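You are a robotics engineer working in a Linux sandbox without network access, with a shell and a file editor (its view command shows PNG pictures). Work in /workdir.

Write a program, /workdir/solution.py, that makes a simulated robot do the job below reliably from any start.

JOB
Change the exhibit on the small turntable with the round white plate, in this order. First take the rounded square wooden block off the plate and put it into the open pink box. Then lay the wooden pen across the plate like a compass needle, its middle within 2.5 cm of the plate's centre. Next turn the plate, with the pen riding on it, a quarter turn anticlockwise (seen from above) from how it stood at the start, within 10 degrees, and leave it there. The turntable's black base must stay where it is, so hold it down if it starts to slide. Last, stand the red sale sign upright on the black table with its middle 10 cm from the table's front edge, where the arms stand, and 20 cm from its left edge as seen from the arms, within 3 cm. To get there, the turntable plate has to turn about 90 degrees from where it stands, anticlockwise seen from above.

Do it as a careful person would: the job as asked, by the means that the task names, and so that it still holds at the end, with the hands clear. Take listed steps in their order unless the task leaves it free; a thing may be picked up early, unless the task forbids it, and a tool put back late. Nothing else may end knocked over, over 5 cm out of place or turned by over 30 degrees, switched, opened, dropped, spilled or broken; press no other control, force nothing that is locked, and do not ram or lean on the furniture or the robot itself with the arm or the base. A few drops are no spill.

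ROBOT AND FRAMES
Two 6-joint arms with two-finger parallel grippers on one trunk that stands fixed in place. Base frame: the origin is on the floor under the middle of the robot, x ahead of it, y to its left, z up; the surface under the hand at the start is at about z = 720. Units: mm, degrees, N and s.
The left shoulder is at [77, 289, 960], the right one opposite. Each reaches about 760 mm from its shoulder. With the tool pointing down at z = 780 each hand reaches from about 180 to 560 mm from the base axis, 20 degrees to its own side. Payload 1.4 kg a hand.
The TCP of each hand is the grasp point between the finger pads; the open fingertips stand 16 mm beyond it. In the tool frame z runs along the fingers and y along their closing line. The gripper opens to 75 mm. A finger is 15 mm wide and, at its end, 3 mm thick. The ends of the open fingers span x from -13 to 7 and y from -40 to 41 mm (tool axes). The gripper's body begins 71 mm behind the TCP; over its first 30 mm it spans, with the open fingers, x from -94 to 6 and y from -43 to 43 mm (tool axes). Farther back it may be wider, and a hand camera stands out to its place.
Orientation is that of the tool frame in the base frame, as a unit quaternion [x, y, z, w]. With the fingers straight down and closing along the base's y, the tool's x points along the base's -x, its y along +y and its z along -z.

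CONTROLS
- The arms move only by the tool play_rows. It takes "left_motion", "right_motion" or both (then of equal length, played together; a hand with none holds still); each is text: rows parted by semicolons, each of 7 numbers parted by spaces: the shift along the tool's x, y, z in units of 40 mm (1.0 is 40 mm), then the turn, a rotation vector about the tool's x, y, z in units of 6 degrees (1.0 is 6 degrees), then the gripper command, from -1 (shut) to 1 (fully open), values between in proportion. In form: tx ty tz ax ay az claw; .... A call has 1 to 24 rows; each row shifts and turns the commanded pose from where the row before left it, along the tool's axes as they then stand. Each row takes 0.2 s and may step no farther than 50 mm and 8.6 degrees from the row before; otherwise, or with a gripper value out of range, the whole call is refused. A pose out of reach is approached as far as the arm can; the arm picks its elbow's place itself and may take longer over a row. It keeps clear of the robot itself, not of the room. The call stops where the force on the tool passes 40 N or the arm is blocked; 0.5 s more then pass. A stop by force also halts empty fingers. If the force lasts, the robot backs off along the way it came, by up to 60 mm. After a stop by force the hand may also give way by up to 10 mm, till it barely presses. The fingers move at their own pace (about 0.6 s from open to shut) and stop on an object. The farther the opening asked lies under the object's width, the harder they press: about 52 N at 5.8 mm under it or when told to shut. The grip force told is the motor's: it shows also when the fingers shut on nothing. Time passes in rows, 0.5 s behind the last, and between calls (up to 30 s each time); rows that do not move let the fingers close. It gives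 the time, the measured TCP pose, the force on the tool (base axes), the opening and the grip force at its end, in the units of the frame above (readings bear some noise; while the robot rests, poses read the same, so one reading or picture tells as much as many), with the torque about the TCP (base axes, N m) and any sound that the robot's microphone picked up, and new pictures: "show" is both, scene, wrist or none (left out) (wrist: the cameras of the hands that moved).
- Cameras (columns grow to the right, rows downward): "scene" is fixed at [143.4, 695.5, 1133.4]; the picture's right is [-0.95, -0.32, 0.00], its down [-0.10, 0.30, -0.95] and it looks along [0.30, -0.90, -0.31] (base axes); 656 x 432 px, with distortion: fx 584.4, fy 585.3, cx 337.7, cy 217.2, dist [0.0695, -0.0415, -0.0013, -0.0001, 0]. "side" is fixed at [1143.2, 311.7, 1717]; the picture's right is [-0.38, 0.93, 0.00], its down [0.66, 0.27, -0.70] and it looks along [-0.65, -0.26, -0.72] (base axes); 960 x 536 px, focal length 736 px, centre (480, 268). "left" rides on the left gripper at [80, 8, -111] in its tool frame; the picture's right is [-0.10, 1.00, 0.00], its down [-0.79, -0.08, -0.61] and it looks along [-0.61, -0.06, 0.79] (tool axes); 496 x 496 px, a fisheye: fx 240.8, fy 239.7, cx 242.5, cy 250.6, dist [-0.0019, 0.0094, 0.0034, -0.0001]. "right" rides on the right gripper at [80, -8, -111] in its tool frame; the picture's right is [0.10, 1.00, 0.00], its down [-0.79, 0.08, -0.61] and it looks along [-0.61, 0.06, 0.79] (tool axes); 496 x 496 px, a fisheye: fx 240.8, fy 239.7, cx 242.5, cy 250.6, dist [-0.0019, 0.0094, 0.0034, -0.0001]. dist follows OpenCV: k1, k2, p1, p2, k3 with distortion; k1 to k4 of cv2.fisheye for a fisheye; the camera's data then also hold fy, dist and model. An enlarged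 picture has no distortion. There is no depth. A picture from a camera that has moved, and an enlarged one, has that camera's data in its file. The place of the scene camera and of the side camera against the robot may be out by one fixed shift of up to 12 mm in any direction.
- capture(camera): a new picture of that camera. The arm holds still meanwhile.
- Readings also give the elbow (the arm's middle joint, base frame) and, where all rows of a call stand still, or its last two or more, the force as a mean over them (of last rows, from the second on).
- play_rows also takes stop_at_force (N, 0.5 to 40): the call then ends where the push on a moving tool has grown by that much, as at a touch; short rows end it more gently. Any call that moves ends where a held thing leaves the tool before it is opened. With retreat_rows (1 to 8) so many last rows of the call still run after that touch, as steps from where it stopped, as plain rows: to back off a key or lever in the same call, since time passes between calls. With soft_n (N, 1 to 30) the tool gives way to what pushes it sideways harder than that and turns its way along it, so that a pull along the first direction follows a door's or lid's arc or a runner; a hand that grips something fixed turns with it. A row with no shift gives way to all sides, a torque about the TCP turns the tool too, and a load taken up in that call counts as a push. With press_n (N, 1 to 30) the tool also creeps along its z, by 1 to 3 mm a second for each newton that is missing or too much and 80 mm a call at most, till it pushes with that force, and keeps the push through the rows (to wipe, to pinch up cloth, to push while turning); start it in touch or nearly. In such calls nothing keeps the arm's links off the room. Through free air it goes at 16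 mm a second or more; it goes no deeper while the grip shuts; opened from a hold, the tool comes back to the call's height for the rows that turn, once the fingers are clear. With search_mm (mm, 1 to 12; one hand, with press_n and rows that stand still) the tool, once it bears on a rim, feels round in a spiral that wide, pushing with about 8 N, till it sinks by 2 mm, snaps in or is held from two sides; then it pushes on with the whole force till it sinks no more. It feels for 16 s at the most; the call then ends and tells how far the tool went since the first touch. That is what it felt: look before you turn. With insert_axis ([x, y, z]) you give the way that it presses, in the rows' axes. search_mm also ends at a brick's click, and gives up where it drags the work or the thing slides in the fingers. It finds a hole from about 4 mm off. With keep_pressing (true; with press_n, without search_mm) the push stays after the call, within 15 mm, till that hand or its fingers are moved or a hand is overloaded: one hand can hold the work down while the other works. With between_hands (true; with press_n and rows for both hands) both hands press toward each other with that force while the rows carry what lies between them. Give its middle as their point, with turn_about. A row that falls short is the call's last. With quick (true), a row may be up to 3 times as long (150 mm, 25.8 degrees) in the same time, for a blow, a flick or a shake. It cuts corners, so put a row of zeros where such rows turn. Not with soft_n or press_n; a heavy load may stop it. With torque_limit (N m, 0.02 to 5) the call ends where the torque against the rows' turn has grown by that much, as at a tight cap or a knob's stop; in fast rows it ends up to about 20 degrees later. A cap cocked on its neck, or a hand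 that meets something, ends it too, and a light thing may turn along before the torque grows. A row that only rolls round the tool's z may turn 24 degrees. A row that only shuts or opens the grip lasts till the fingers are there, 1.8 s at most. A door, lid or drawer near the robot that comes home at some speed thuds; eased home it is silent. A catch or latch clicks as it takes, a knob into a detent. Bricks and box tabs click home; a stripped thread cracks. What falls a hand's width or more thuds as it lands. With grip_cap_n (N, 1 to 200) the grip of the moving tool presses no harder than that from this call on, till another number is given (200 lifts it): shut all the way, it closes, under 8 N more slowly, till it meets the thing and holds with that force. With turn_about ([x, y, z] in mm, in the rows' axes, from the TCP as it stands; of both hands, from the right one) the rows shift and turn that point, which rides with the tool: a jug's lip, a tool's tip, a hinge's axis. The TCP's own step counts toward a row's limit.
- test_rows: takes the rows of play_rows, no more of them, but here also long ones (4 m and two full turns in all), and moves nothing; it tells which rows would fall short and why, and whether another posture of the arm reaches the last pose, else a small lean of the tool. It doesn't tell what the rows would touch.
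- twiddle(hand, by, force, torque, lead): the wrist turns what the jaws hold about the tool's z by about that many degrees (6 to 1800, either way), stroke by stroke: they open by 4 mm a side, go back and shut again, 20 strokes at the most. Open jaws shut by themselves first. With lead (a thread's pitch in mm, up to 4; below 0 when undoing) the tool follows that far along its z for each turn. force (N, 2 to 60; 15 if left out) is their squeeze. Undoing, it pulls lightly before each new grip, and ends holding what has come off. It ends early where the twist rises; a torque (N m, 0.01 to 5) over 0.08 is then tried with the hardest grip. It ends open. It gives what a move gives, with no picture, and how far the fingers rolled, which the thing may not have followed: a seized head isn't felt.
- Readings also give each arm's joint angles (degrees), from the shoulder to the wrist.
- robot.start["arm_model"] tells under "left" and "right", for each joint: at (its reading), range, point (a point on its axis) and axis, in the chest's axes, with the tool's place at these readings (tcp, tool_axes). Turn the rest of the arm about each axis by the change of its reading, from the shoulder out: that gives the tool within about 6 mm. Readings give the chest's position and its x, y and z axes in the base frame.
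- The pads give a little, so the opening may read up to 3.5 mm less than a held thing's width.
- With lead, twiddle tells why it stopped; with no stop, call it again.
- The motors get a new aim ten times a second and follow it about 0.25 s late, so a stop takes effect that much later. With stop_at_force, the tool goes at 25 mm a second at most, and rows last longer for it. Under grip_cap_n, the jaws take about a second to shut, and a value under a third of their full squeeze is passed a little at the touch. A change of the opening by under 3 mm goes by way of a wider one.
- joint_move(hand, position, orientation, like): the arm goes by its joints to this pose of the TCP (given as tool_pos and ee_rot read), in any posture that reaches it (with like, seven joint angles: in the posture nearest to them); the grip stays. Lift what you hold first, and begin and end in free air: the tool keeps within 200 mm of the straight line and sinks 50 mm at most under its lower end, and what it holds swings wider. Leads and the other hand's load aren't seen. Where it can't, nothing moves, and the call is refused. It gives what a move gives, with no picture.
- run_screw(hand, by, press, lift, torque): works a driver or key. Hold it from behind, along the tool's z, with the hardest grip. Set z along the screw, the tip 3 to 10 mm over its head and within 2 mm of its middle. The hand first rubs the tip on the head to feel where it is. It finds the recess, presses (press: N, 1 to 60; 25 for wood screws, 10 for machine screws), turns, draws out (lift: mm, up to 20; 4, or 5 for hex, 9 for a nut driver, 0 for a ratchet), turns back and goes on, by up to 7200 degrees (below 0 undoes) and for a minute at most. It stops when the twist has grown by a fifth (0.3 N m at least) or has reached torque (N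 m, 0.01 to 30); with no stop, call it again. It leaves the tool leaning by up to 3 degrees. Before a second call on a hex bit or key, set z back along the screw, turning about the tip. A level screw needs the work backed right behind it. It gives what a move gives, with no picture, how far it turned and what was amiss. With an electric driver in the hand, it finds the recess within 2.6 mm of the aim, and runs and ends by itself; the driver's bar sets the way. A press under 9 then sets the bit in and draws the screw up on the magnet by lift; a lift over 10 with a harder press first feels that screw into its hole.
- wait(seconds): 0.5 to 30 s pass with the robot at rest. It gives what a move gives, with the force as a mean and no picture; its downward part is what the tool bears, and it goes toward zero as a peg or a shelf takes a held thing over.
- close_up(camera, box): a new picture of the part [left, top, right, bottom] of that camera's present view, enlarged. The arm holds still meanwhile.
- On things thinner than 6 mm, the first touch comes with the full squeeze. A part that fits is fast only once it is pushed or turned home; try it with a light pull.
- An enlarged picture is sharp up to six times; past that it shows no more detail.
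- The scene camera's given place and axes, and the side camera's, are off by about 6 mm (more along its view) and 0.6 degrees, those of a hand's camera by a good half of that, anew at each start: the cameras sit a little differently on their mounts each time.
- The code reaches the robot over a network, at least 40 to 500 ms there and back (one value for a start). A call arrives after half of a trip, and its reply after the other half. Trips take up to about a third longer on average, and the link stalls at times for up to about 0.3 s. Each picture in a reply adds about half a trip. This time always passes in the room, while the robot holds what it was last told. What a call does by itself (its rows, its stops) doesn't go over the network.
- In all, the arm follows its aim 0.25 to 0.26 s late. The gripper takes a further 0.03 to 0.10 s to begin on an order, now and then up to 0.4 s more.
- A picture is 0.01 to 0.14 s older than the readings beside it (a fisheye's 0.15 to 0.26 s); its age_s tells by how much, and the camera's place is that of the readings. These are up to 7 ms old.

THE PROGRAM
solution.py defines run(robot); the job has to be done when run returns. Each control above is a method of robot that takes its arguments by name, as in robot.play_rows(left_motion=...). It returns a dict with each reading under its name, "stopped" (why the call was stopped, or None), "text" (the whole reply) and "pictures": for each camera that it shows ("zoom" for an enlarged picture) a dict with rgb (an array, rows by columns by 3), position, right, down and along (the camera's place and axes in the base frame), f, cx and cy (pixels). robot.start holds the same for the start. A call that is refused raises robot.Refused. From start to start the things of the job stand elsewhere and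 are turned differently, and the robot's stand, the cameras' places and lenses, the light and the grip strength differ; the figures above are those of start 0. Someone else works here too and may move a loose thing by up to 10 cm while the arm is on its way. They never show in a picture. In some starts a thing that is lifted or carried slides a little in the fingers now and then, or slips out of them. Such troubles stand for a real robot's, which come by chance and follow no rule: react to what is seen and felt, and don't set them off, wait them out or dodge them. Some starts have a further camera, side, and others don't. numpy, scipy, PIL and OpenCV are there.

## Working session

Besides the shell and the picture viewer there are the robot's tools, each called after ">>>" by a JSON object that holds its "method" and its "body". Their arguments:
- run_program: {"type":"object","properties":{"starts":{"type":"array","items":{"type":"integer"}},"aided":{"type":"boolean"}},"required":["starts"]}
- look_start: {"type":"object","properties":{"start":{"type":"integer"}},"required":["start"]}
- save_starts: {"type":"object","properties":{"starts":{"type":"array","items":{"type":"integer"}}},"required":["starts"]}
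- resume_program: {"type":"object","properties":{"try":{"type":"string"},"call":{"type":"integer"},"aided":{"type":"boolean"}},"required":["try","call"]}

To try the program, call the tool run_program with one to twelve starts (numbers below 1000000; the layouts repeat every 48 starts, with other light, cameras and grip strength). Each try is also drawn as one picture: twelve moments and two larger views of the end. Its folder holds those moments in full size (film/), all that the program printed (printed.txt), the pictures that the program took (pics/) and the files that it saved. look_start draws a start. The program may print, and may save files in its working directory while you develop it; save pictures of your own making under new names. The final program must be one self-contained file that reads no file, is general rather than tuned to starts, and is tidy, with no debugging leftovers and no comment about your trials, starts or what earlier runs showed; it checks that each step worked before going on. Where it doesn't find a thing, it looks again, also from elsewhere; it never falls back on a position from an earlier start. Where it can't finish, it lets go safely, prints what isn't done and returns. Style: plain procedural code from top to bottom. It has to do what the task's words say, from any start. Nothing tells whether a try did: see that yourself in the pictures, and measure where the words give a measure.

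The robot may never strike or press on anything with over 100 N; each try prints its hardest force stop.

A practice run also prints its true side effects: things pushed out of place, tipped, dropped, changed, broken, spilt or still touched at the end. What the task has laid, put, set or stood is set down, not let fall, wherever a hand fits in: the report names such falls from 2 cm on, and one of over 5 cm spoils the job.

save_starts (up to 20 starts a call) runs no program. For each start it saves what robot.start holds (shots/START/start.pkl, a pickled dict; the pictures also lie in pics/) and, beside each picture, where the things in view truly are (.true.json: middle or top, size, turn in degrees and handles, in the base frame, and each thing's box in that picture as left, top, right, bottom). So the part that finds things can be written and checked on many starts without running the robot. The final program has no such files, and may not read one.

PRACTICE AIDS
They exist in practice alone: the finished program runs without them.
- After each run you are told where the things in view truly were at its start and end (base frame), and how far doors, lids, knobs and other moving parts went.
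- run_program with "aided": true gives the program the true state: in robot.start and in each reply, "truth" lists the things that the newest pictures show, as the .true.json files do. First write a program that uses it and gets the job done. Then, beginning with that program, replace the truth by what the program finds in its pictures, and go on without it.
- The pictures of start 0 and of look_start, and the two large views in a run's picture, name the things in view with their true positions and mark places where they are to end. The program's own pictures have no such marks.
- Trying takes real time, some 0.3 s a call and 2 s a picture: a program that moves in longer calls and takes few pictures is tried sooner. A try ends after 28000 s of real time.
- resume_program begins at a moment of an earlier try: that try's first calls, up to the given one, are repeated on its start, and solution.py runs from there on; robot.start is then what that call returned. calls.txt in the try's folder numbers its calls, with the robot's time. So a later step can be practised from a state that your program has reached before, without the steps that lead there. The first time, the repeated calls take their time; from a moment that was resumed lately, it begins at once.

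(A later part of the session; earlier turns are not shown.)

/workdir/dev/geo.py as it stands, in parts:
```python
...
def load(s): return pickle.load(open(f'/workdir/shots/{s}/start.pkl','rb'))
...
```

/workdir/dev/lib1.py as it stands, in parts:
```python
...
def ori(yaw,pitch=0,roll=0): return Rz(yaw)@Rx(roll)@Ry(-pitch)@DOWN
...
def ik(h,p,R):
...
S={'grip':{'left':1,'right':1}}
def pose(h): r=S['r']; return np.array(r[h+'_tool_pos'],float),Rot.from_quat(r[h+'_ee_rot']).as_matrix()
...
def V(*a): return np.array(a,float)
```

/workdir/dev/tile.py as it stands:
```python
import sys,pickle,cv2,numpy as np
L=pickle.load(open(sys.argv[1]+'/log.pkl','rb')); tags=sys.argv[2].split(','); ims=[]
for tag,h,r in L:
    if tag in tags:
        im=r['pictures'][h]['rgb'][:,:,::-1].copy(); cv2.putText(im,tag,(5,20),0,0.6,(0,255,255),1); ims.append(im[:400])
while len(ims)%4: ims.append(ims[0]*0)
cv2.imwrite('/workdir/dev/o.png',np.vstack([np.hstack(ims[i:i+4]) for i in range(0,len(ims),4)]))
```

>>> {"method": "run_program", "body": {"starts": [44,31], "aided": true}}

```text
start 44: the program ran to its end; ended at 52 s after 37 calls; force stops 0; side effects: sale card tipped; picture: runs/007_start44/film.png
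truly, at the start (base frame, mm): wooden soap bar middle [480.0, -10.0, 782.0], turned -90.0 degrees; gift box top [526.0, -183.0, 724.0], turned -6.0 degrees; wooden pen middle [446.0, 205.0, 741.0], turned 0.0 degrees; show turntable top top [480.0, 0.0, 762.0], turned -90.0 degrees; turntable plate middle [480.0, 0.0, 758.0], turned to 0.0 degrees (shut 0.0, open 360.0); sale sign middle [738.0, 226.0, 805.0], turned -90.0 degrees; display table front strip top [405.0, -250.0, 720.0], turned -90.0 degrees; show turntable middle [461.0, 0.0, 736.0], turned -90.0 degrees; turntable key middle [368.0, 0.0, 745.0], slid to -0.0 (shut 0.0, open 3.0); near stay arm middle [588.0, -644.0, 982.0], turned to -0.0 degrees (shut -4.0, open 175.0); wooden perfume bottle middle [707.0, -604.0, 928.0], turned 92.0 degrees; perfume bottle cap middle [707.0, -641.0, 916.0], turned 90.0 degrees; near stay link middle [592.0, -766.0, 1077.0], turned to -0.0 degrees (shut 0.0, open 178.0); gift box middle [526.0, -183.0, 746.0], turned -6.0 degrees; large wooden spanner middle [788.0, -468.0, 931.0], turned 1.0 degrees; near case latch middle [733.0, -274.0, 888.0], turned to 176.0 degrees (shut 0.0, open 176.0)
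truly, at the end (base frame, mm): wooden soap bar middle [480.0, -10.0, 782.0], turned -90.0 degrees; gift box top [526.0, -183.0, 724.0], turned -6.0 degrees; wooden pen middle [319.0, 182.0, 736.0], turned 3.0 degrees; show turntable top top [480.0, 0.0, 762.0], turned -90.0 degrees; turntable plate middle [480.0, 0.0, 758.0], turned to 0.0 degrees (shut 0.0, open 360.0); sale sign middle [506.0, 139.0, 769.0], turned -25.0 degrees; display table front strip top [405.0, -250.0, 720.0], turned -90.0 degrees; show turntable middle [461.0, 0.0, 736.0], turned -90.0 degrees; turntable key middle [368.0, 0.0, 745.0], slid to -0.0 (shut 0.0, open 3.0); gift box middle [526.0, -183.0, 746.0], turned -6.0 degrees; near stay arm middle [588.0, -644.0, 982.0], turned to -0.0 degrees (shut -4.0, open 175.0); near case latch middle [733.0, -274.0, 888.0], turned to 176.0 degrees (shut 0.0, open 176.0)
truly, parts that move: turntable plate turns from 0 (shut) to 360 (open) degrees: 0 at the start, 0 to 0 on the way, 0 at the end; turntable key slides from 0 (shut) to 3 (open) mm: -0 at the start, -0 to -0 on the way, -0 at the end; near stay arm turns from -4 (shut) to 175 (open) degrees: -0 at the start, -0 to -0 on the way, -0 at the end; near stay link turns from 0 (shut) to 178 (open) degrees: -0 at the start, -0 to -0 on the way, -0 at the end; near case latch turns from 0 (shut) to 176 (open) degrees: 176 at the start, 176 to 176 on the way, 176 at the end
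  move right [ 300. -330.  980.] err [ 3.9 -0.8  1.6] [ 0.2 -0.4  0.1] F [3.7, -1.8, 2.4] gap 74.9
  move left [400. 150. 980.] err [-1.   1.3 -2.2] [0.2 1.  0.1] F [4.0, -2.7, 2.0] gap 74.9
plan -40 65 50.0
  move left [694.8 287.3 957.6] err [-0.8 -3.3 11.8] [-0.1 -1.1  0.2] F [-12.9, -3.0, -2.4] gap 74.9
  move left [694.8 287.3 897.6] err [-1.2 -0.3 -5.7] [-0.3  0.5 -0.2] F [5.3, -0.1, 0.9] gap 74.9
  move left [743.4 246.5 858. ] err [-1.   0.  -0.5] [-0.   0.2  0.1] F [-4.1, 0.0, 1.4] gap 74.9
   TRUE sale sign [738.0, 226.0, 805.0] -90.0 0 None
   TRUE sale sign [750.0, 218.0, 807.0] -42.0 6 None
  grip 5.5 55.1
   TRUE sale sign [750.0, 217.0, 807.0] -42.0 6 None
  move left [731.1 231.8 880. ] err [-3.5 -0.8 -4.1] [0.1 1.3 0.1] F [-2.1, -0.7, -3.2] gap 5.5
   TRUE sale sign [747.0, 216.0, 838.0] -42.0 6 None
final yaw -85
  move left [359.2 229.  880. ] err [ 0.6  2.6 -2. ] [ 0.7 -0.6  0. ] F [4.2, 4.2, -3.6] gap 5.5
   TRUE sale sign [369.0, 206.0, 832.0] -87.0 9 None
  move left [359.2 229.  856. ] err [ 3.9 -7.8 14.3] [-4.  -0.1  1.1] F [-3.0, -3.0, 8.2] gap 5.5
   TRUE sale sign [372.0, 190.0, 829.0] -86.0 8 None
  grip 74.9 0.1
   TRUE sale sign [401.0, 198.0, 822.0] -47.0 14 None
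  move left [357.6 247.1 936.5] err [-3.1 -3.1 -5.7] [ 0.4  1.  -0.6] F [-0.8, -1.9, -1.5] gap 74.9
   TRUE sale sign [506.0, 139.0, 769.0] -25.0 84 None
goal [360. 220.   0.]
  move left [359.2 229.  988. ] err [ 0.3  4.5 -2.6] [ 0.5 -0.1  0.2] F [-0.3, 1.0, -2.5] gap 74.9
  move left [ 450.  220. 1000.] err [-13.9   1.1   6. ] [ -7.6  -9.  -10.1] F [-9.2, 1.3, -5.1] gap 74.9

start 31: the program ran to its end; ended at 47 s after 40 calls; force stops 0; side effects: none; picture: runs/007_start31/film.png
truly, at the start (base frame, mm): wooden soap bar middle [430.0, -60.0, 782.0], turned -90.0 degrees; gift box top [327.0, -398.0, 724.0], turned -111.0 degrees; wooden pen middle [463.0, 119.0, 741.0], turned 0.0 degrees; show turntable top top [430.0, -50.0, 762.0], turned -90.0 degrees; turntable plate middle [430.0, -50.0, 758.0], turned to 0.0 degrees (shut 0.0, open 360.0); sale sign middle [718.0, -37.0, 805.0], turned -90.0 degrees; display table front strip top [355.0, -300.0, 720.0], turned -90.0 degrees; show turntable middle [411.0, -50.0, 736.0], turned -90.0 degrees; turntable key middle [318.0, -50.0, 745.0], slid to -0.0 (shut 0.0, open 3.0); gift box middle [327.0, -398.0, 746.0], turned -111.0 degrees; near case latch middle [683.0, -324.0, 888.0], turned to 176.0 degrees (shut 0.0, open 176.0)
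truly, at the end (base frame, mm): wooden soap bar middle [430.0, -60.0, 782.0], turned -90.0 degrees; gift box top [327.0, -398.0, 724.0], turned -111.0 degrees; wooden pen middle [452.0, 77.0, 728.0], turned -5.0 degrees; show turntable top top [430.0, -50.0, 762.0], turned -90.0 degrees; turntable plate middle [430.0, -50.0, 758.0], turned to 0.0 degrees (shut 0.0, open 360.0); sale sign middle [314.0, 159.0, 805.0], turned -86.0 degrees; display table front strip top [355.0, -300.0, 720.0], turned -90.0 degrees; show turntable middle [411.0, -50.0, 736.0], turned -90.0 degrees; gift box middle [327.0, -398.0, 746.0], turned -111.0 degrees; turntable key middle [318.0, -50.0, 745.0], slid to -0.0 (shut 0.0, open 3.0); near case latch middle [683.0, -324.0, 888.0], turned to 176.0 degrees (shut 0.0, open 176.0); near stay arm middle [538.0, -694.0, 982.0], turned to -0.0 degrees (shut -4.0, open 175.0)
truly, parts that move: turntable plate turns from 0 (shut) to 360 (open) degrees: 0 at the start, 0 to 0 on the way, 0 at the end; turntable key slides from 0 (shut) to 3 (open) mm: -0 at the start, -0 to -0 on the way, -0 at the end; near case latch turns from 0 (shut) to 176 (open) degrees: 176 at the start, 176 to 176 on the way, 176 at the end; near stay arm turns from -4 (shut) to 175 (open) degrees: -0 at the start, -0 to -0 on the way, -0 at the end; far case latch turns from 0 (shut) to 176 (open) degrees: 176 at the start, 176 to 176 on the way, 176 at the end
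  move right [ 300. -330.  980.] err [1.7 0.  1.6] [-0.6  0.4 -0. ] F [3.9, 0.5, 1.2] gap 75.0
  move left [400. 150. 980.] err [-0.1  0.4 -1.7] [-0.3  0.8  0.2] F [2.0, -1.6, 0.9] gap 75.0
plan -50 80 40.0
  move left [679.7  33.7 940.2] err [-2.4 -3.1  8.6] [ 0.  -0.7  0.2] F [-11.0, 1.8, 0.5] gap 75.0
  move left [679.7  33.7 880.2] err [ 2.6 -0.2  2.5] [-0.2 -1.  -0.2] F [4.0, -1.3, 1.7] gap 75.0
  move left [724.  -19.1 858. ] err [ 0.2 -0.1 -1.4] [0.  0.3 0.1] F [-10.3, 3.7, 3.1] gap 75.0
   TRUE sale sign [718.0, -37.0, 805.0] -90.0 0 None
   TRUE sale sign [737.0, -40.0, 807.0] -49.0 4 None
  grip 5.7 52.2
   TRUE sale sign [737.0, -40.0, 807.0] -49.0 3 None
  move left [711.7 -29.5 880. ] err [-2.6 -1.3  1.1] [-0.   0.4 -0. ] F [-2.1, 1.8, -1.8] gap 5.7
   TRUE sale sign [735.0, -46.0, 848.0] -50.0 3 None
final yaw -85
  move left [560.  179.8 880. ] err [ 8.  -3.8  8.4] [-2.3 -2.9 -0.2] F [7.2, -1.1, -4.5] gap 5.7
   TRUE sale sign [587.0, 150.0, 812.0] -61.0 11 None
  move left [309.1 179.8 880. ] err [-1.4  2.2 -3.3] [ 0.9  0.1 -0.4] F [-3.0, -4.0, -0.3] gap 5.7
   TRUE sale sign [313.0, 156.0, 816.0] -86.0 13 None
  move left [309.1 179.8 856. ] err [ 6.5 -2.4 12.1] [-3.1 -1.1  1.2] F [-1.2, 1.4, 6.2] gap 5.7
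   TRUE sale sign [324.0, 146.0, 811.0] -84.0 8 None
  grip 75.0 0.0
   TRUE sale sign [314.0, 159.0, 805.0] -86.0 0 None
  move left [307.4 199.4 931.5] err [ -0.6 -10.1 -28.2] [ 0.6  1.4 -0.3] F [0.1, -0.4, -2.0] gap 75.0
   TRUE sale sign [314.0, 159.0, 805.0] -86.0 0 None
goal [310. 170.   0.]
  move left [309.1 179.8 988. ] err [-0.7  1.6 -3.5] [ 1.4 -0.6  0.3] F [-1.4, 0.0, -2.1] gap 75.0
  move left [ 400.  170. 1000.] err [ 6.2 -2.3  4.3] [-5.6 -8.1 -4.3] F [-6.4, 2.6, -3.9] gap 75.0
```

```bash
cd /workdir; python3 dev/tile.py runs/007_start31 "survey,sign hover,sign at,sign shut,sign lifted,goal hover,goal after,check"; python3 - <<'E'
import pickle
for tag,h,r in pickle.load(open('/workdir/runs/007_start31/log.pkl','rb')): print(tag,r['clock'],r['left_tool_pos'],r['left_joint angles'],[ (t['centre'],t['tilt']) for t in r['truth'] if t['name']=='sale sign'])
E
```

```text
survey 3.4 [399.9, 150.4, 978.3] [26.6, 6.0, 0.0, 100.4, 47.0, 102.4, 23.9] [([718.0, -37.0, 805.0], 0)]
sign hover 9.6 [682.3, 33.5, 882.7] [15.7, 60.2, 0.0, 73.1, -32.1, 56.2, -6.9] [([718.0, -37.0, 805.0], 0)]
sign at 14.2 [724.2, -19.2, 856.6] [19.5, 80.6, 0.0, 36.7, -15.6, 60.2, -5.7] [([718.0, -37.0, 805.0], 0)]
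sign shut 20.4 [712.6, -26.4, 838.5] [20.7, 79.0, 0.0, 43.1, -19.1, 61.8, -5.5] [([737.0, -40.0, 807.0], 3)]
sign lifted 24.5 [709.1, -30.8, 881.1] [21.0, 73.3, 0.0, 45.9, -17.5, 61.5, -5.3] [([735.0, -46.0, 848.0], 3)]
goal hover 33.4 [307.7, 182.0, 876.7] [-8.8, 17.6, 0.0, 135.4, 48.0, 11.7, -111.4] [([313.0, 156.0, 816.0], 13)]
goal after 40.4 [306.8, 189.3, 903.3] [-10.6, 15.7, 0.0, 131.0, 62.5, 12.4, -118.5] [([314.0, 159.0, 805.0], 0)]
check 47.0 [406.2, 167.7, 1004.3] [17.5, 29.0, 0.0, 62.1, 84.4, 85.7, 13.1] [([314.0, 159.0, 805.0], 0)]
```

View /workdir/dev/o.png

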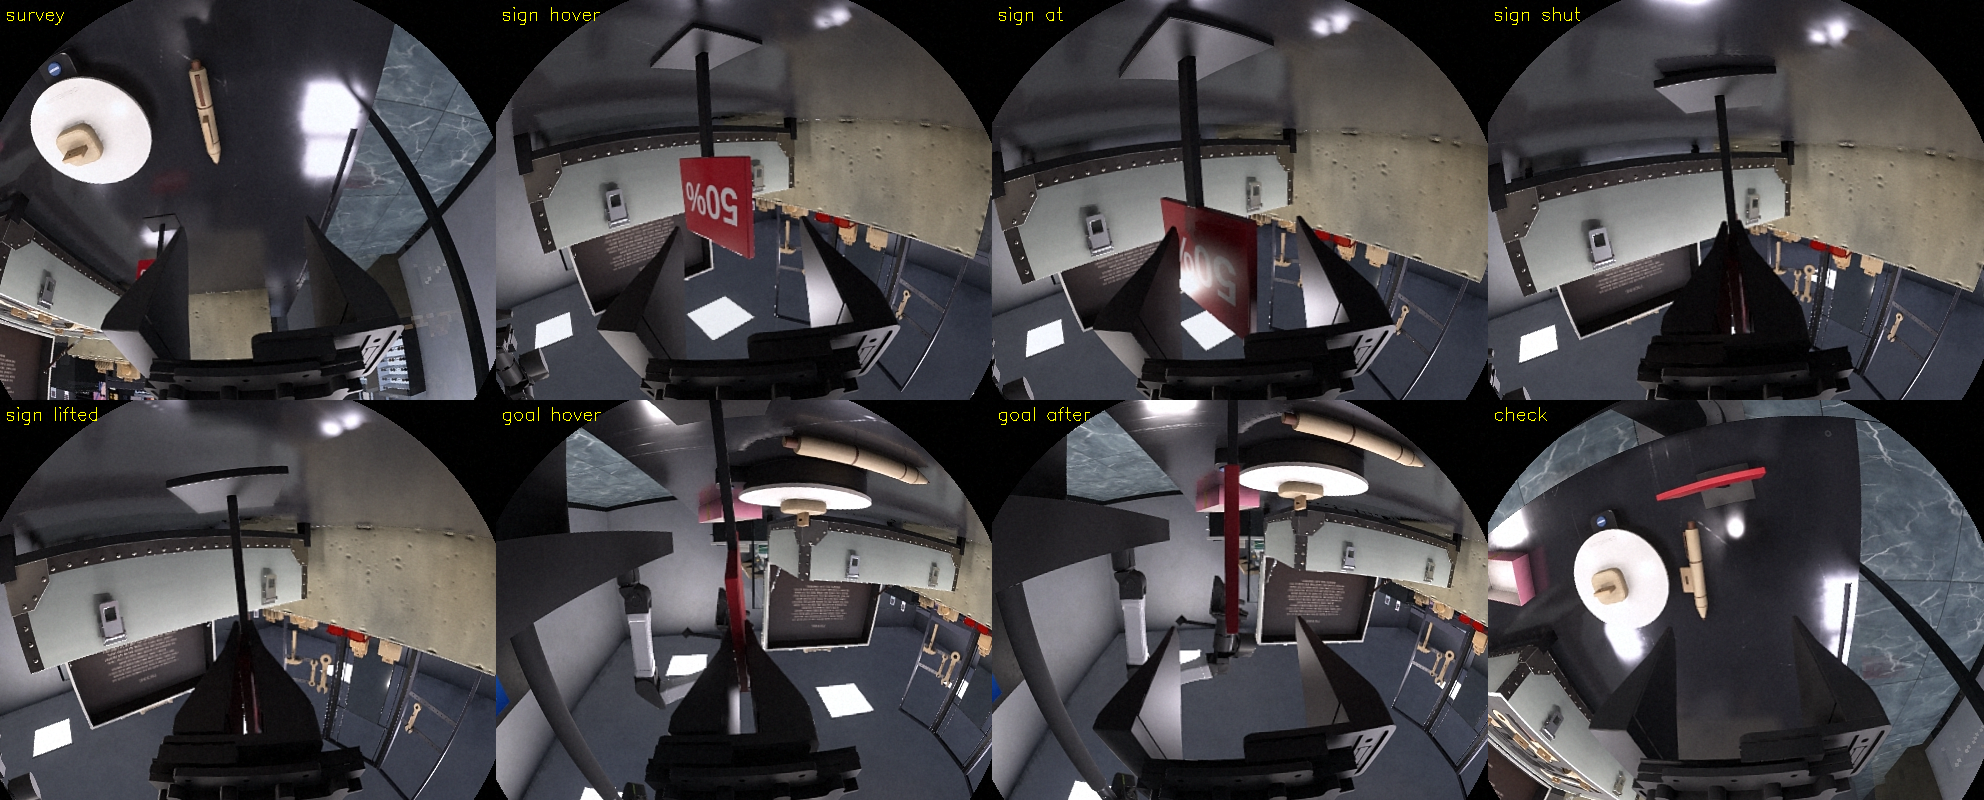

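```bash
cd /workdir; cat > dev/exp5.py <<'E'
def run(robot):
    S['r']=robot.start; rng=np.random.default_rng(1); D=[]
    aim={h:pose(h) for h in('left','right')}
    def go(h,p,R,mm=30):
        p0,R0=aim[h]; rv=Rot.from_matrix(R0.T@R).as_rotvec()
        n=max(1,int(np.ceil(max(np.linalg.norm(p-p0)/mm,np.degrees(np.linalg.norm(rv))/6))))
        rs=[]; Rk=R0
        for i in range(n):
            rs.append(list(Rk.T@(p-p0)/n/40)+list(np.degrees(rv)/n/6)+[1]); Rk=Rk@Rot.from_rotvec(rv/n).as_matrix()
        r=S['r']=robot.play_rows(**{h+'_motion':'; '.join(' '.join('%.4f'%v for v in r) for r in rs)})
        q0=ik(h,p0,R0)[0]; aim[h]=(p,R); qa=ik(h,p,R)[0]; qm=ik(h,*pose(h))[0]
        r2=robot.wait(seconds=0.5); S['r']=r2; qm2=ik(h,*pose(h))[0]
        D.append((h,q0,qa,qm,qm2,p,pose(h)[0],r2[h+'_wrist_force'],r['stopped']))
        if r['stopped']: print(r['stopped'])
    go('right',V(330,-300,980),ori(0,15))
    for h,centres in(('left',[(V(330,170,980),0,15),(V(480,50,980),-30,35),(V(660,100,980),-25,80)]),('right',[(V(330,-280,900),0,25),(V(400,-130,900),70,25)])):
        for c,y,pt in centres:
            go(h,c,ori(y,pt))
            for k in range(8):
                go(h,c+rng.uniform(-25,25,3),ori(y+rng.uniform(-6,6),pt+rng.uniform(-5,5),rng.uniform(-4,4)),mm=15)
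        if h=='left': go(h,V(330,220,980),ori(0,15))
    pickle.dump(D,open('fr.pkl','wb'))
E
cat dev/lib1.py dev/exp5.py > solution.py
```

```text
(no output)
```

>>> {"method": "run_program", "body": {"starts": [0,31,3]}}

```text
start 0: the program ran to its end; ended at 132 s after 94 calls; force stops 0; side effects: none; picture: runs/008_start0/film.png
truly, at the start (base frame, mm): wooden soap bar middle [430.0, -60.0, 782.0], turned -90.0 degrees; gift box top [357.0, -353.0, 724.0], turned 156.0 degrees; wooden pen middle [468.0, 128.0, 741.0], turned 0.0 degrees; show turntable top top [430.0, -50.0, 762.0], turned -90.0 degrees; turntable plate middle [430.0, -50.0, 758.0], turned to 0.0 degrees (shut 0.0, open 360.0); sale sign middle [600.0, -12.0, 805.0], turned -90.0 degrees; display table front strip top [355.0, -300.0, 720.0], turned -90.0 degrees; show turntable middle [411.0, -50.0, 736.0], turned -90.0 degrees; gift box middle [357.0, -353.0, 746.0], turned 156.0 degrees; turntable key middle [318.0, -50.0, 745.0], slid to -0.0 (shut 0.0, open 3.0); near case latch middle [683.0, -324.0, 888.0], turned to 176.0 degrees (shut 0.0, open 176.0); wooden screwdriver middle [726.0, -445.0, 925.0], turned 180.0 degrees; large wooden spanner middle [737.0, -518.0, 931.0], turned 1.0 degrees
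truly, at the end (base frame, mm): wooden soap bar middle [430.0, -60.0, 782.0], turned -90.0 degrees; gift box top [357.0, -353.0, 724.0], turned 156.0 degrees; wooden pen middle [468.0, 128.0, 741.0], turned 0.0 degrees; show turntable top top [430.0, -50.0, 762.0], turned -90.0 degrees; turntable plate middle [430.0, -50.0, 758.0], turned to 0.0 degrees (shut 0.0, open 360.0); sale sign middle [600.0, -12.0, 805.0], turned -90.0 degrees; display table front strip top [355.0, -300.0, 720.0], turned -90.0 degrees; show turntable middle [411.0, -50.0, 736.0], turned -90.0 degrees; turntable key middle [318.0, -50.0, 745.0], slid to -0.0 (shut 0.0, open 3.0); gift box middle [357.0, -353.0, 746.0], turned 156.0 degrees; near case latch middle [683.0, -324.0, 888.0], turned to 176.0 degrees (shut 0.0, open 176.0)
truly, parts that move: turntable plate turns from 0 (shut) to 360 (open) degrees: 0 at the start, 0 to 0 on the way, 0 at the end; turntable key slides from 0 (shut) to 3 (open) mm: -0 at the start, -0 to -0 on the way, -0 at the end; near case latch turns from 0 (shut) to 176 (open) degrees: 176 at the start, 176 to 176 on the way, 176 at the end; near stay arm turns from -4 (shut) to 175 (open) degrees: -0 at the start, -0 to -0 on the way, -0 at the end

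start 31: the program ran to its end; ended at 127 s after 94 calls; force stops 0; side effects: none; picture: runs/008_start31/film.png
truly, at the start (base frame, mm): wooden soap bar middle [430.0, -60.0, 782.0], turned -90.0 degrees; gift box top [327.0, -398.0, 724.0], turned -111.0 degrees; wooden pen middle [463.0, 119.0, 741.0], turned 0.0 degrees; show turntable top top [430.0, -50.0, 762.0], turned -90.0 degrees; turntable plate middle [430.0, -50.0, 758.0], turned to 0.0 degrees (shut 0.0, open 360.0); sale sign middle [718.0, -37.0, 805.0], turned -90.0 degrees; display table front strip top [355.0, -300.0, 720.0], turned -90.0 degrees; show turntable middle [411.0, -50.0, 736.0], turned -90.0 degrees; turntable key middle [318.0, -50.0, 745.0], slid to -0.0 (shut 0.0, open 3.0); gift box middle [327.0, -398.0, 746.0], turned -111.0 degrees; near case latch middle [683.0, -324.0, 888.0], turned to 176.0 degrees (shut 0.0, open 176.0)
truly, at the end (base frame, mm): wooden soap bar middle [430.0, -60.0, 782.0], turned -90.0 degrees; gift box top [327.0, -398.0, 724.0], turned -111.0 degrees; wooden pen middle [463.0, 119.0, 741.0], turned 0.0 degrees; show turntable top top [430.0, -50.0, 762.0], turned -90.0 degrees; turntable plate middle [430.0, -50.0, 758.0], turned to 0.0 degrees (shut 0.0, open 360.0); sale sign middle [718.0, -37.0, 805.0], turned -90.0 degrees; display table front strip top [355.0, -300.0, 720.0], turned -90.0 degrees; show turntable middle [411.0, -50.0, 736.0], turned -90.0 degrees; turntable key middle [318.0, -50.0, 745.0], slid to -0.0 (shut 0.0, open 3.0); near case latch middle [683.0, -324.0, 888.0], turned to 176.0 degrees (shut 0.0, open 176.0); gift box middle [327.0, -398.0, 746.0], turned -111.0 degrees
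truly, parts that move: turntable plate turns from 0 (shut) to 360 (open) degrees: 0 at the start, 0 to 0 on the way, 0 at the end; turntable key slides from 0 (shut) to 3 (open) mm: -0 at the start, -0 to -0 on the way, -0 at the end; near case latch turns from 0 (shut) to 176 (open) degrees: 176 at the start, 176 to 176 on the way, 176 at the end; near stay arm turns from -4 (shut) to 175 (open) degrees: -0 at the start, -0 to -0 on the way, -0 at the end

start 3: the program ran to its end; ended at 113 s after 94 calls; force stops 0; side effects: none; picture: runs/008_start3/film.png
truly, at the start (base frame, mm): wooden soap bar middle [430.0, -110.0, 782.0], turned -90.0 degrees; gift box top [337.0, -400.0, 724.0], turned -5.0 degrees; wooden pen middle [321.0, 122.0, 741.0], turned 0.0 degrees; show turntable top top [430.0, -100.0, 762.0], turned -90.0 degrees; turntable plate middle [430.0, -100.0, 758.0], turned to 0.0 degrees (shut 0.0, open 360.0); sale sign middle [672.0, 37.0, 805.0], turned -90.0 degrees; display table front strip top [355.0, -350.0, 720.0], turned -90.0 degrees; show turntable middle [411.0, -100.0, 736.0], turned -90.0 degrees; turntable key middle [318.0, -100.0, 745.0], slid to -0.0 (shut 0.0, open 3.0); gift box middle [337.0, -400.0, 746.0], turned -5.0 degrees; near case latch middle [683.0, -374.0, 888.0], turned to 176.0 degrees (shut 0.0, open 176.0)
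truly, at the end (base frame, mm): wooden soap bar middle [430.0, -110.0, 782.0], turned -90.0 degrees; wooden pen middle [321.0, 122.0, 741.0], turned 0.0 degrees; show turntable top top [430.0, -100.0, 762.0], turned -90.0 degrees; turntable plate middle [430.0, -100.0, 758.0], turned to 0.0 degrees (shut 0.0, open 360.0); sale sign middle [672.0, 37.0, 805.0], turned -90.0 degrees; display table front strip top [355.0, -350.0, 720.0], turned -90.0 degrees; show turntable middle [411.0, -100.0, 736.0], turned -90.0 degrees; turntable key middle [318.0, -100.0, 745.0], slid to -0.0 (shut 0.0, open 3.0); gift box middle [337.0, -400.0, 746.0], turned -5.0 degrees; near case latch middle [683.0, -374.0, 888.0], turned to 176.0 degrees (shut 0.0, open 176.0)
truly, parts that move: turntable plate turns from 0 (shut) to 360 (open) degrees: 0 at the start, 0 to 0 on the way, 0 at the end; turntable key slides from 0 (shut) to 3 (open) mm: -0 at the start, -0 to -0 on the way, -0 at the end; near case latch turns from 0 (shut) to 176 (open) degrees: 176 at the start, 176 to 176 on the way, 176 at the end
```

```bash
cd /workdir; cat > dev/fr.py <<'E'
import pickle,numpy as np,cv2
np.set_printoptions(precision=2,suppress=True,linewidth=200)
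for s in (0,31,3):
    D=pickle.load(open(f'/workdir/runs/008_start{s}/fr.pkl','rb'))
    for h in('left','right'):
        d=[x for x in D if x[0]==h]
        dq=np.array([x[2]-x[1] for x in d]); lag=np.array([x[2]-x[3] for x in d]); lag2=np.array([x[2]-x[4] for x in d]); 
        o=[]
        for j in range(6):
            a=lag[dq[:,j]>1.5,j]; b=lag[dq[:,j]<-1.5,j]
            o.append('%5.2f(%.2f) %5.2f(%.2f)'%(np.median(a),a.std(),np.median(b),b.std()))
        print(s,h[0],' | '.join(o),'creep',np.abs(lag-lag2).mean(0))
D=pickle.load(open(f'/workdir/runs/008_start0/fr.pkl','rb'))
for x in D[1:28:2]: print(x[2][1:4],'dq',(x[2]-x[1])[:4],'lag',(x[2]-x[3]),x[6]-x[5])
E
python3 dev/fr.py
```

```text
0 l  0.35(0.12) -0.09(0.06) |  0.73(0.21) -0.61(0.34) |  0.27(0.26) -0.78(0.35) |  0.46(0.30) -0.44(0.23) |  0.51(0.16) -0.24(0.16) |  0.34(0.12) -0.19(0.14) creep [0.04 0.05 0.08 0.09 0.07 0.04]
0 r  0.17(0.13) -0.21(0.07) |  0.39(0.23) -0.68(0.21) |  0.49(0.32) -0.25(0.32) |  0.44(0.15) -0.36(0.29) |  0.25(0.15) -0.37(0.16) |  0.27(0.18) -0.21(0.14) creep [0.03 0.04 0.07 0.07 0.04 0.05]
31 l  0.27(0.10) -0.22(0.06) |  0.64(0.30) -0.85(0.24) |  0.44(0.20) -0.66(0.52) |  0.25(0.41) -0.50(0.20) |  0.48(0.16) -0.35(0.15) |  0.26(0.18) -0.28(0.12) creep [0.04 0.06 0.1  0.1  0.07 0.04]
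31 r  0.19(0.13) -0.26(0.08) |  0.37(0.13) -0.65(0.21) |  0.65(0.19) -0.46(0.16) |  0.23(0.19) -0.45(0.18) |  0.16(0.17) -0.35(0.18) |  0.18(0.19) -0.21(0.14) creep [0.04 0.04 0.06 0.06 0.05 0.04]
3 l  0.18(0.11) -0.17(0.05) |  0.82(0.19) -0.74(0.24) |  0.46(0.26) -0.68(0.29) |  0.09(0.27) -0.55(0.33) |  0.20(0.24) -0.24(0.17) |  0.38(0.15) -0.20(0.12) creep [0.04 0.04 0.07 0.07 0.05 0.05]
3 r  0.25(0.12) -0.25(0.11) |  0.38(0.18) -0.60(0.19) |  0.57(0.21) -0.25(0.18) |  0.07(0.15) -0.52(0.14) |  0.27(0.15) -0.23(0.23) |  0.29(0.17) -0.44(0.18) creep [0.05 0.04 0.06 0.05 0.03 0.06]
[  2.08 101.67  62.68] dq [ -7.81 -18.28   9.67  -4.55] lag [-0.05 -0.16 -0.1  -0.3   0.33 -0.35] [-2.  -0.7 -1.4]
[ 3.46 99.92 60.2 ] dq [ 4.94  1.76 -6.11 -0.01] lag [ 0.39  0.75 -0.77 -0.14  0.36 -0.17] [-3.29  2.44  0.12]
[ 2.32 98.52 67.75] dq [ 8.45  0.43 -5.48  4.46] lag [ 0.47  0.09 -0.91  0.53  0.59  0.37] [-0.87  1.58 -3.62]
[ 5.27 96.82 66.21] dq [ 7.45 -4.47  4.19 -1.81] lag [ 0.35 -0.45  0.13 -0.07  0.73  0.31] [ 0.1  -0.19 -1.77]
[ 5.17 94.46 67.94] dq [ -1.09   7.92 -12.56   6.17] lag [-0.1   0.83 -1.15  0.95 -0.22  0.28] [-0.75  0.8  -0.79]
[23.4  77.16 47.74] dq [ 0.71 -2.37  0.14  5.54] lag [ 0.32 -0.92 -0.01  0.66  0.52  0.47] [ 3.2  -0.48 -6.26]
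[23.56 80.   38.15] dq [-0.77  1.37  0.34 -1.59] lag [-0.24  0.45 -0.06  0.16 -0.18 -0.17] [-0.7  -1.35  3.71]
[28.64 72.57 41.93] dq [-1.25  2.95  0.25 -8.75] lag [-0.03  0.55 -0.34 -0.39 -0.18 -0.19] [-2.44  1.66  1.72]
[34.38 59.67 52.28] dq [  4.93   9.59 -18.06  12.13] lag [ 0.26  0.58 -0.56  0.46  0.21  0.29] [0.94 1.76 3.43]
[ 36.36  92.63 -28.88] dq [-14.77   3.91  25.45 -76.75] lag [-0.07  0.78 -0.14 -0.56 -0.28  0.5 ] [-1.3  1.   5. ]
[ 38.68  85.3  -24.17] dq [ -2.98   5.67 -16.1   11.75] lag [-0.08  0.73 -0.79  0.5  -0.46  0.1 ] [-1.57  0.99  3.79]
[ 40.21  89.27 -31.03] dq [ 1.9  -3.32  8.45 -9.47] lag [ 0.35 -1.28  0.16 -0.49  0.59  0.38] [  0.51   2.17 -11.01]
[ 34.6   96.44 -29.03] dq [ 4.6  -0.9   5.73 -3.62] lag [ 0.41 -0.84  0.22 -0.51  0.75 -0.27] [ 0.41  1.94 -8.99]
[ 40.19  88.53 -25.66] dq [0.11 1.45 2.49 0.05] lag [-0.13  1.03  0.46  0.15 -0.45  0.5 ] [ 2.12  0.18 15.35]
```

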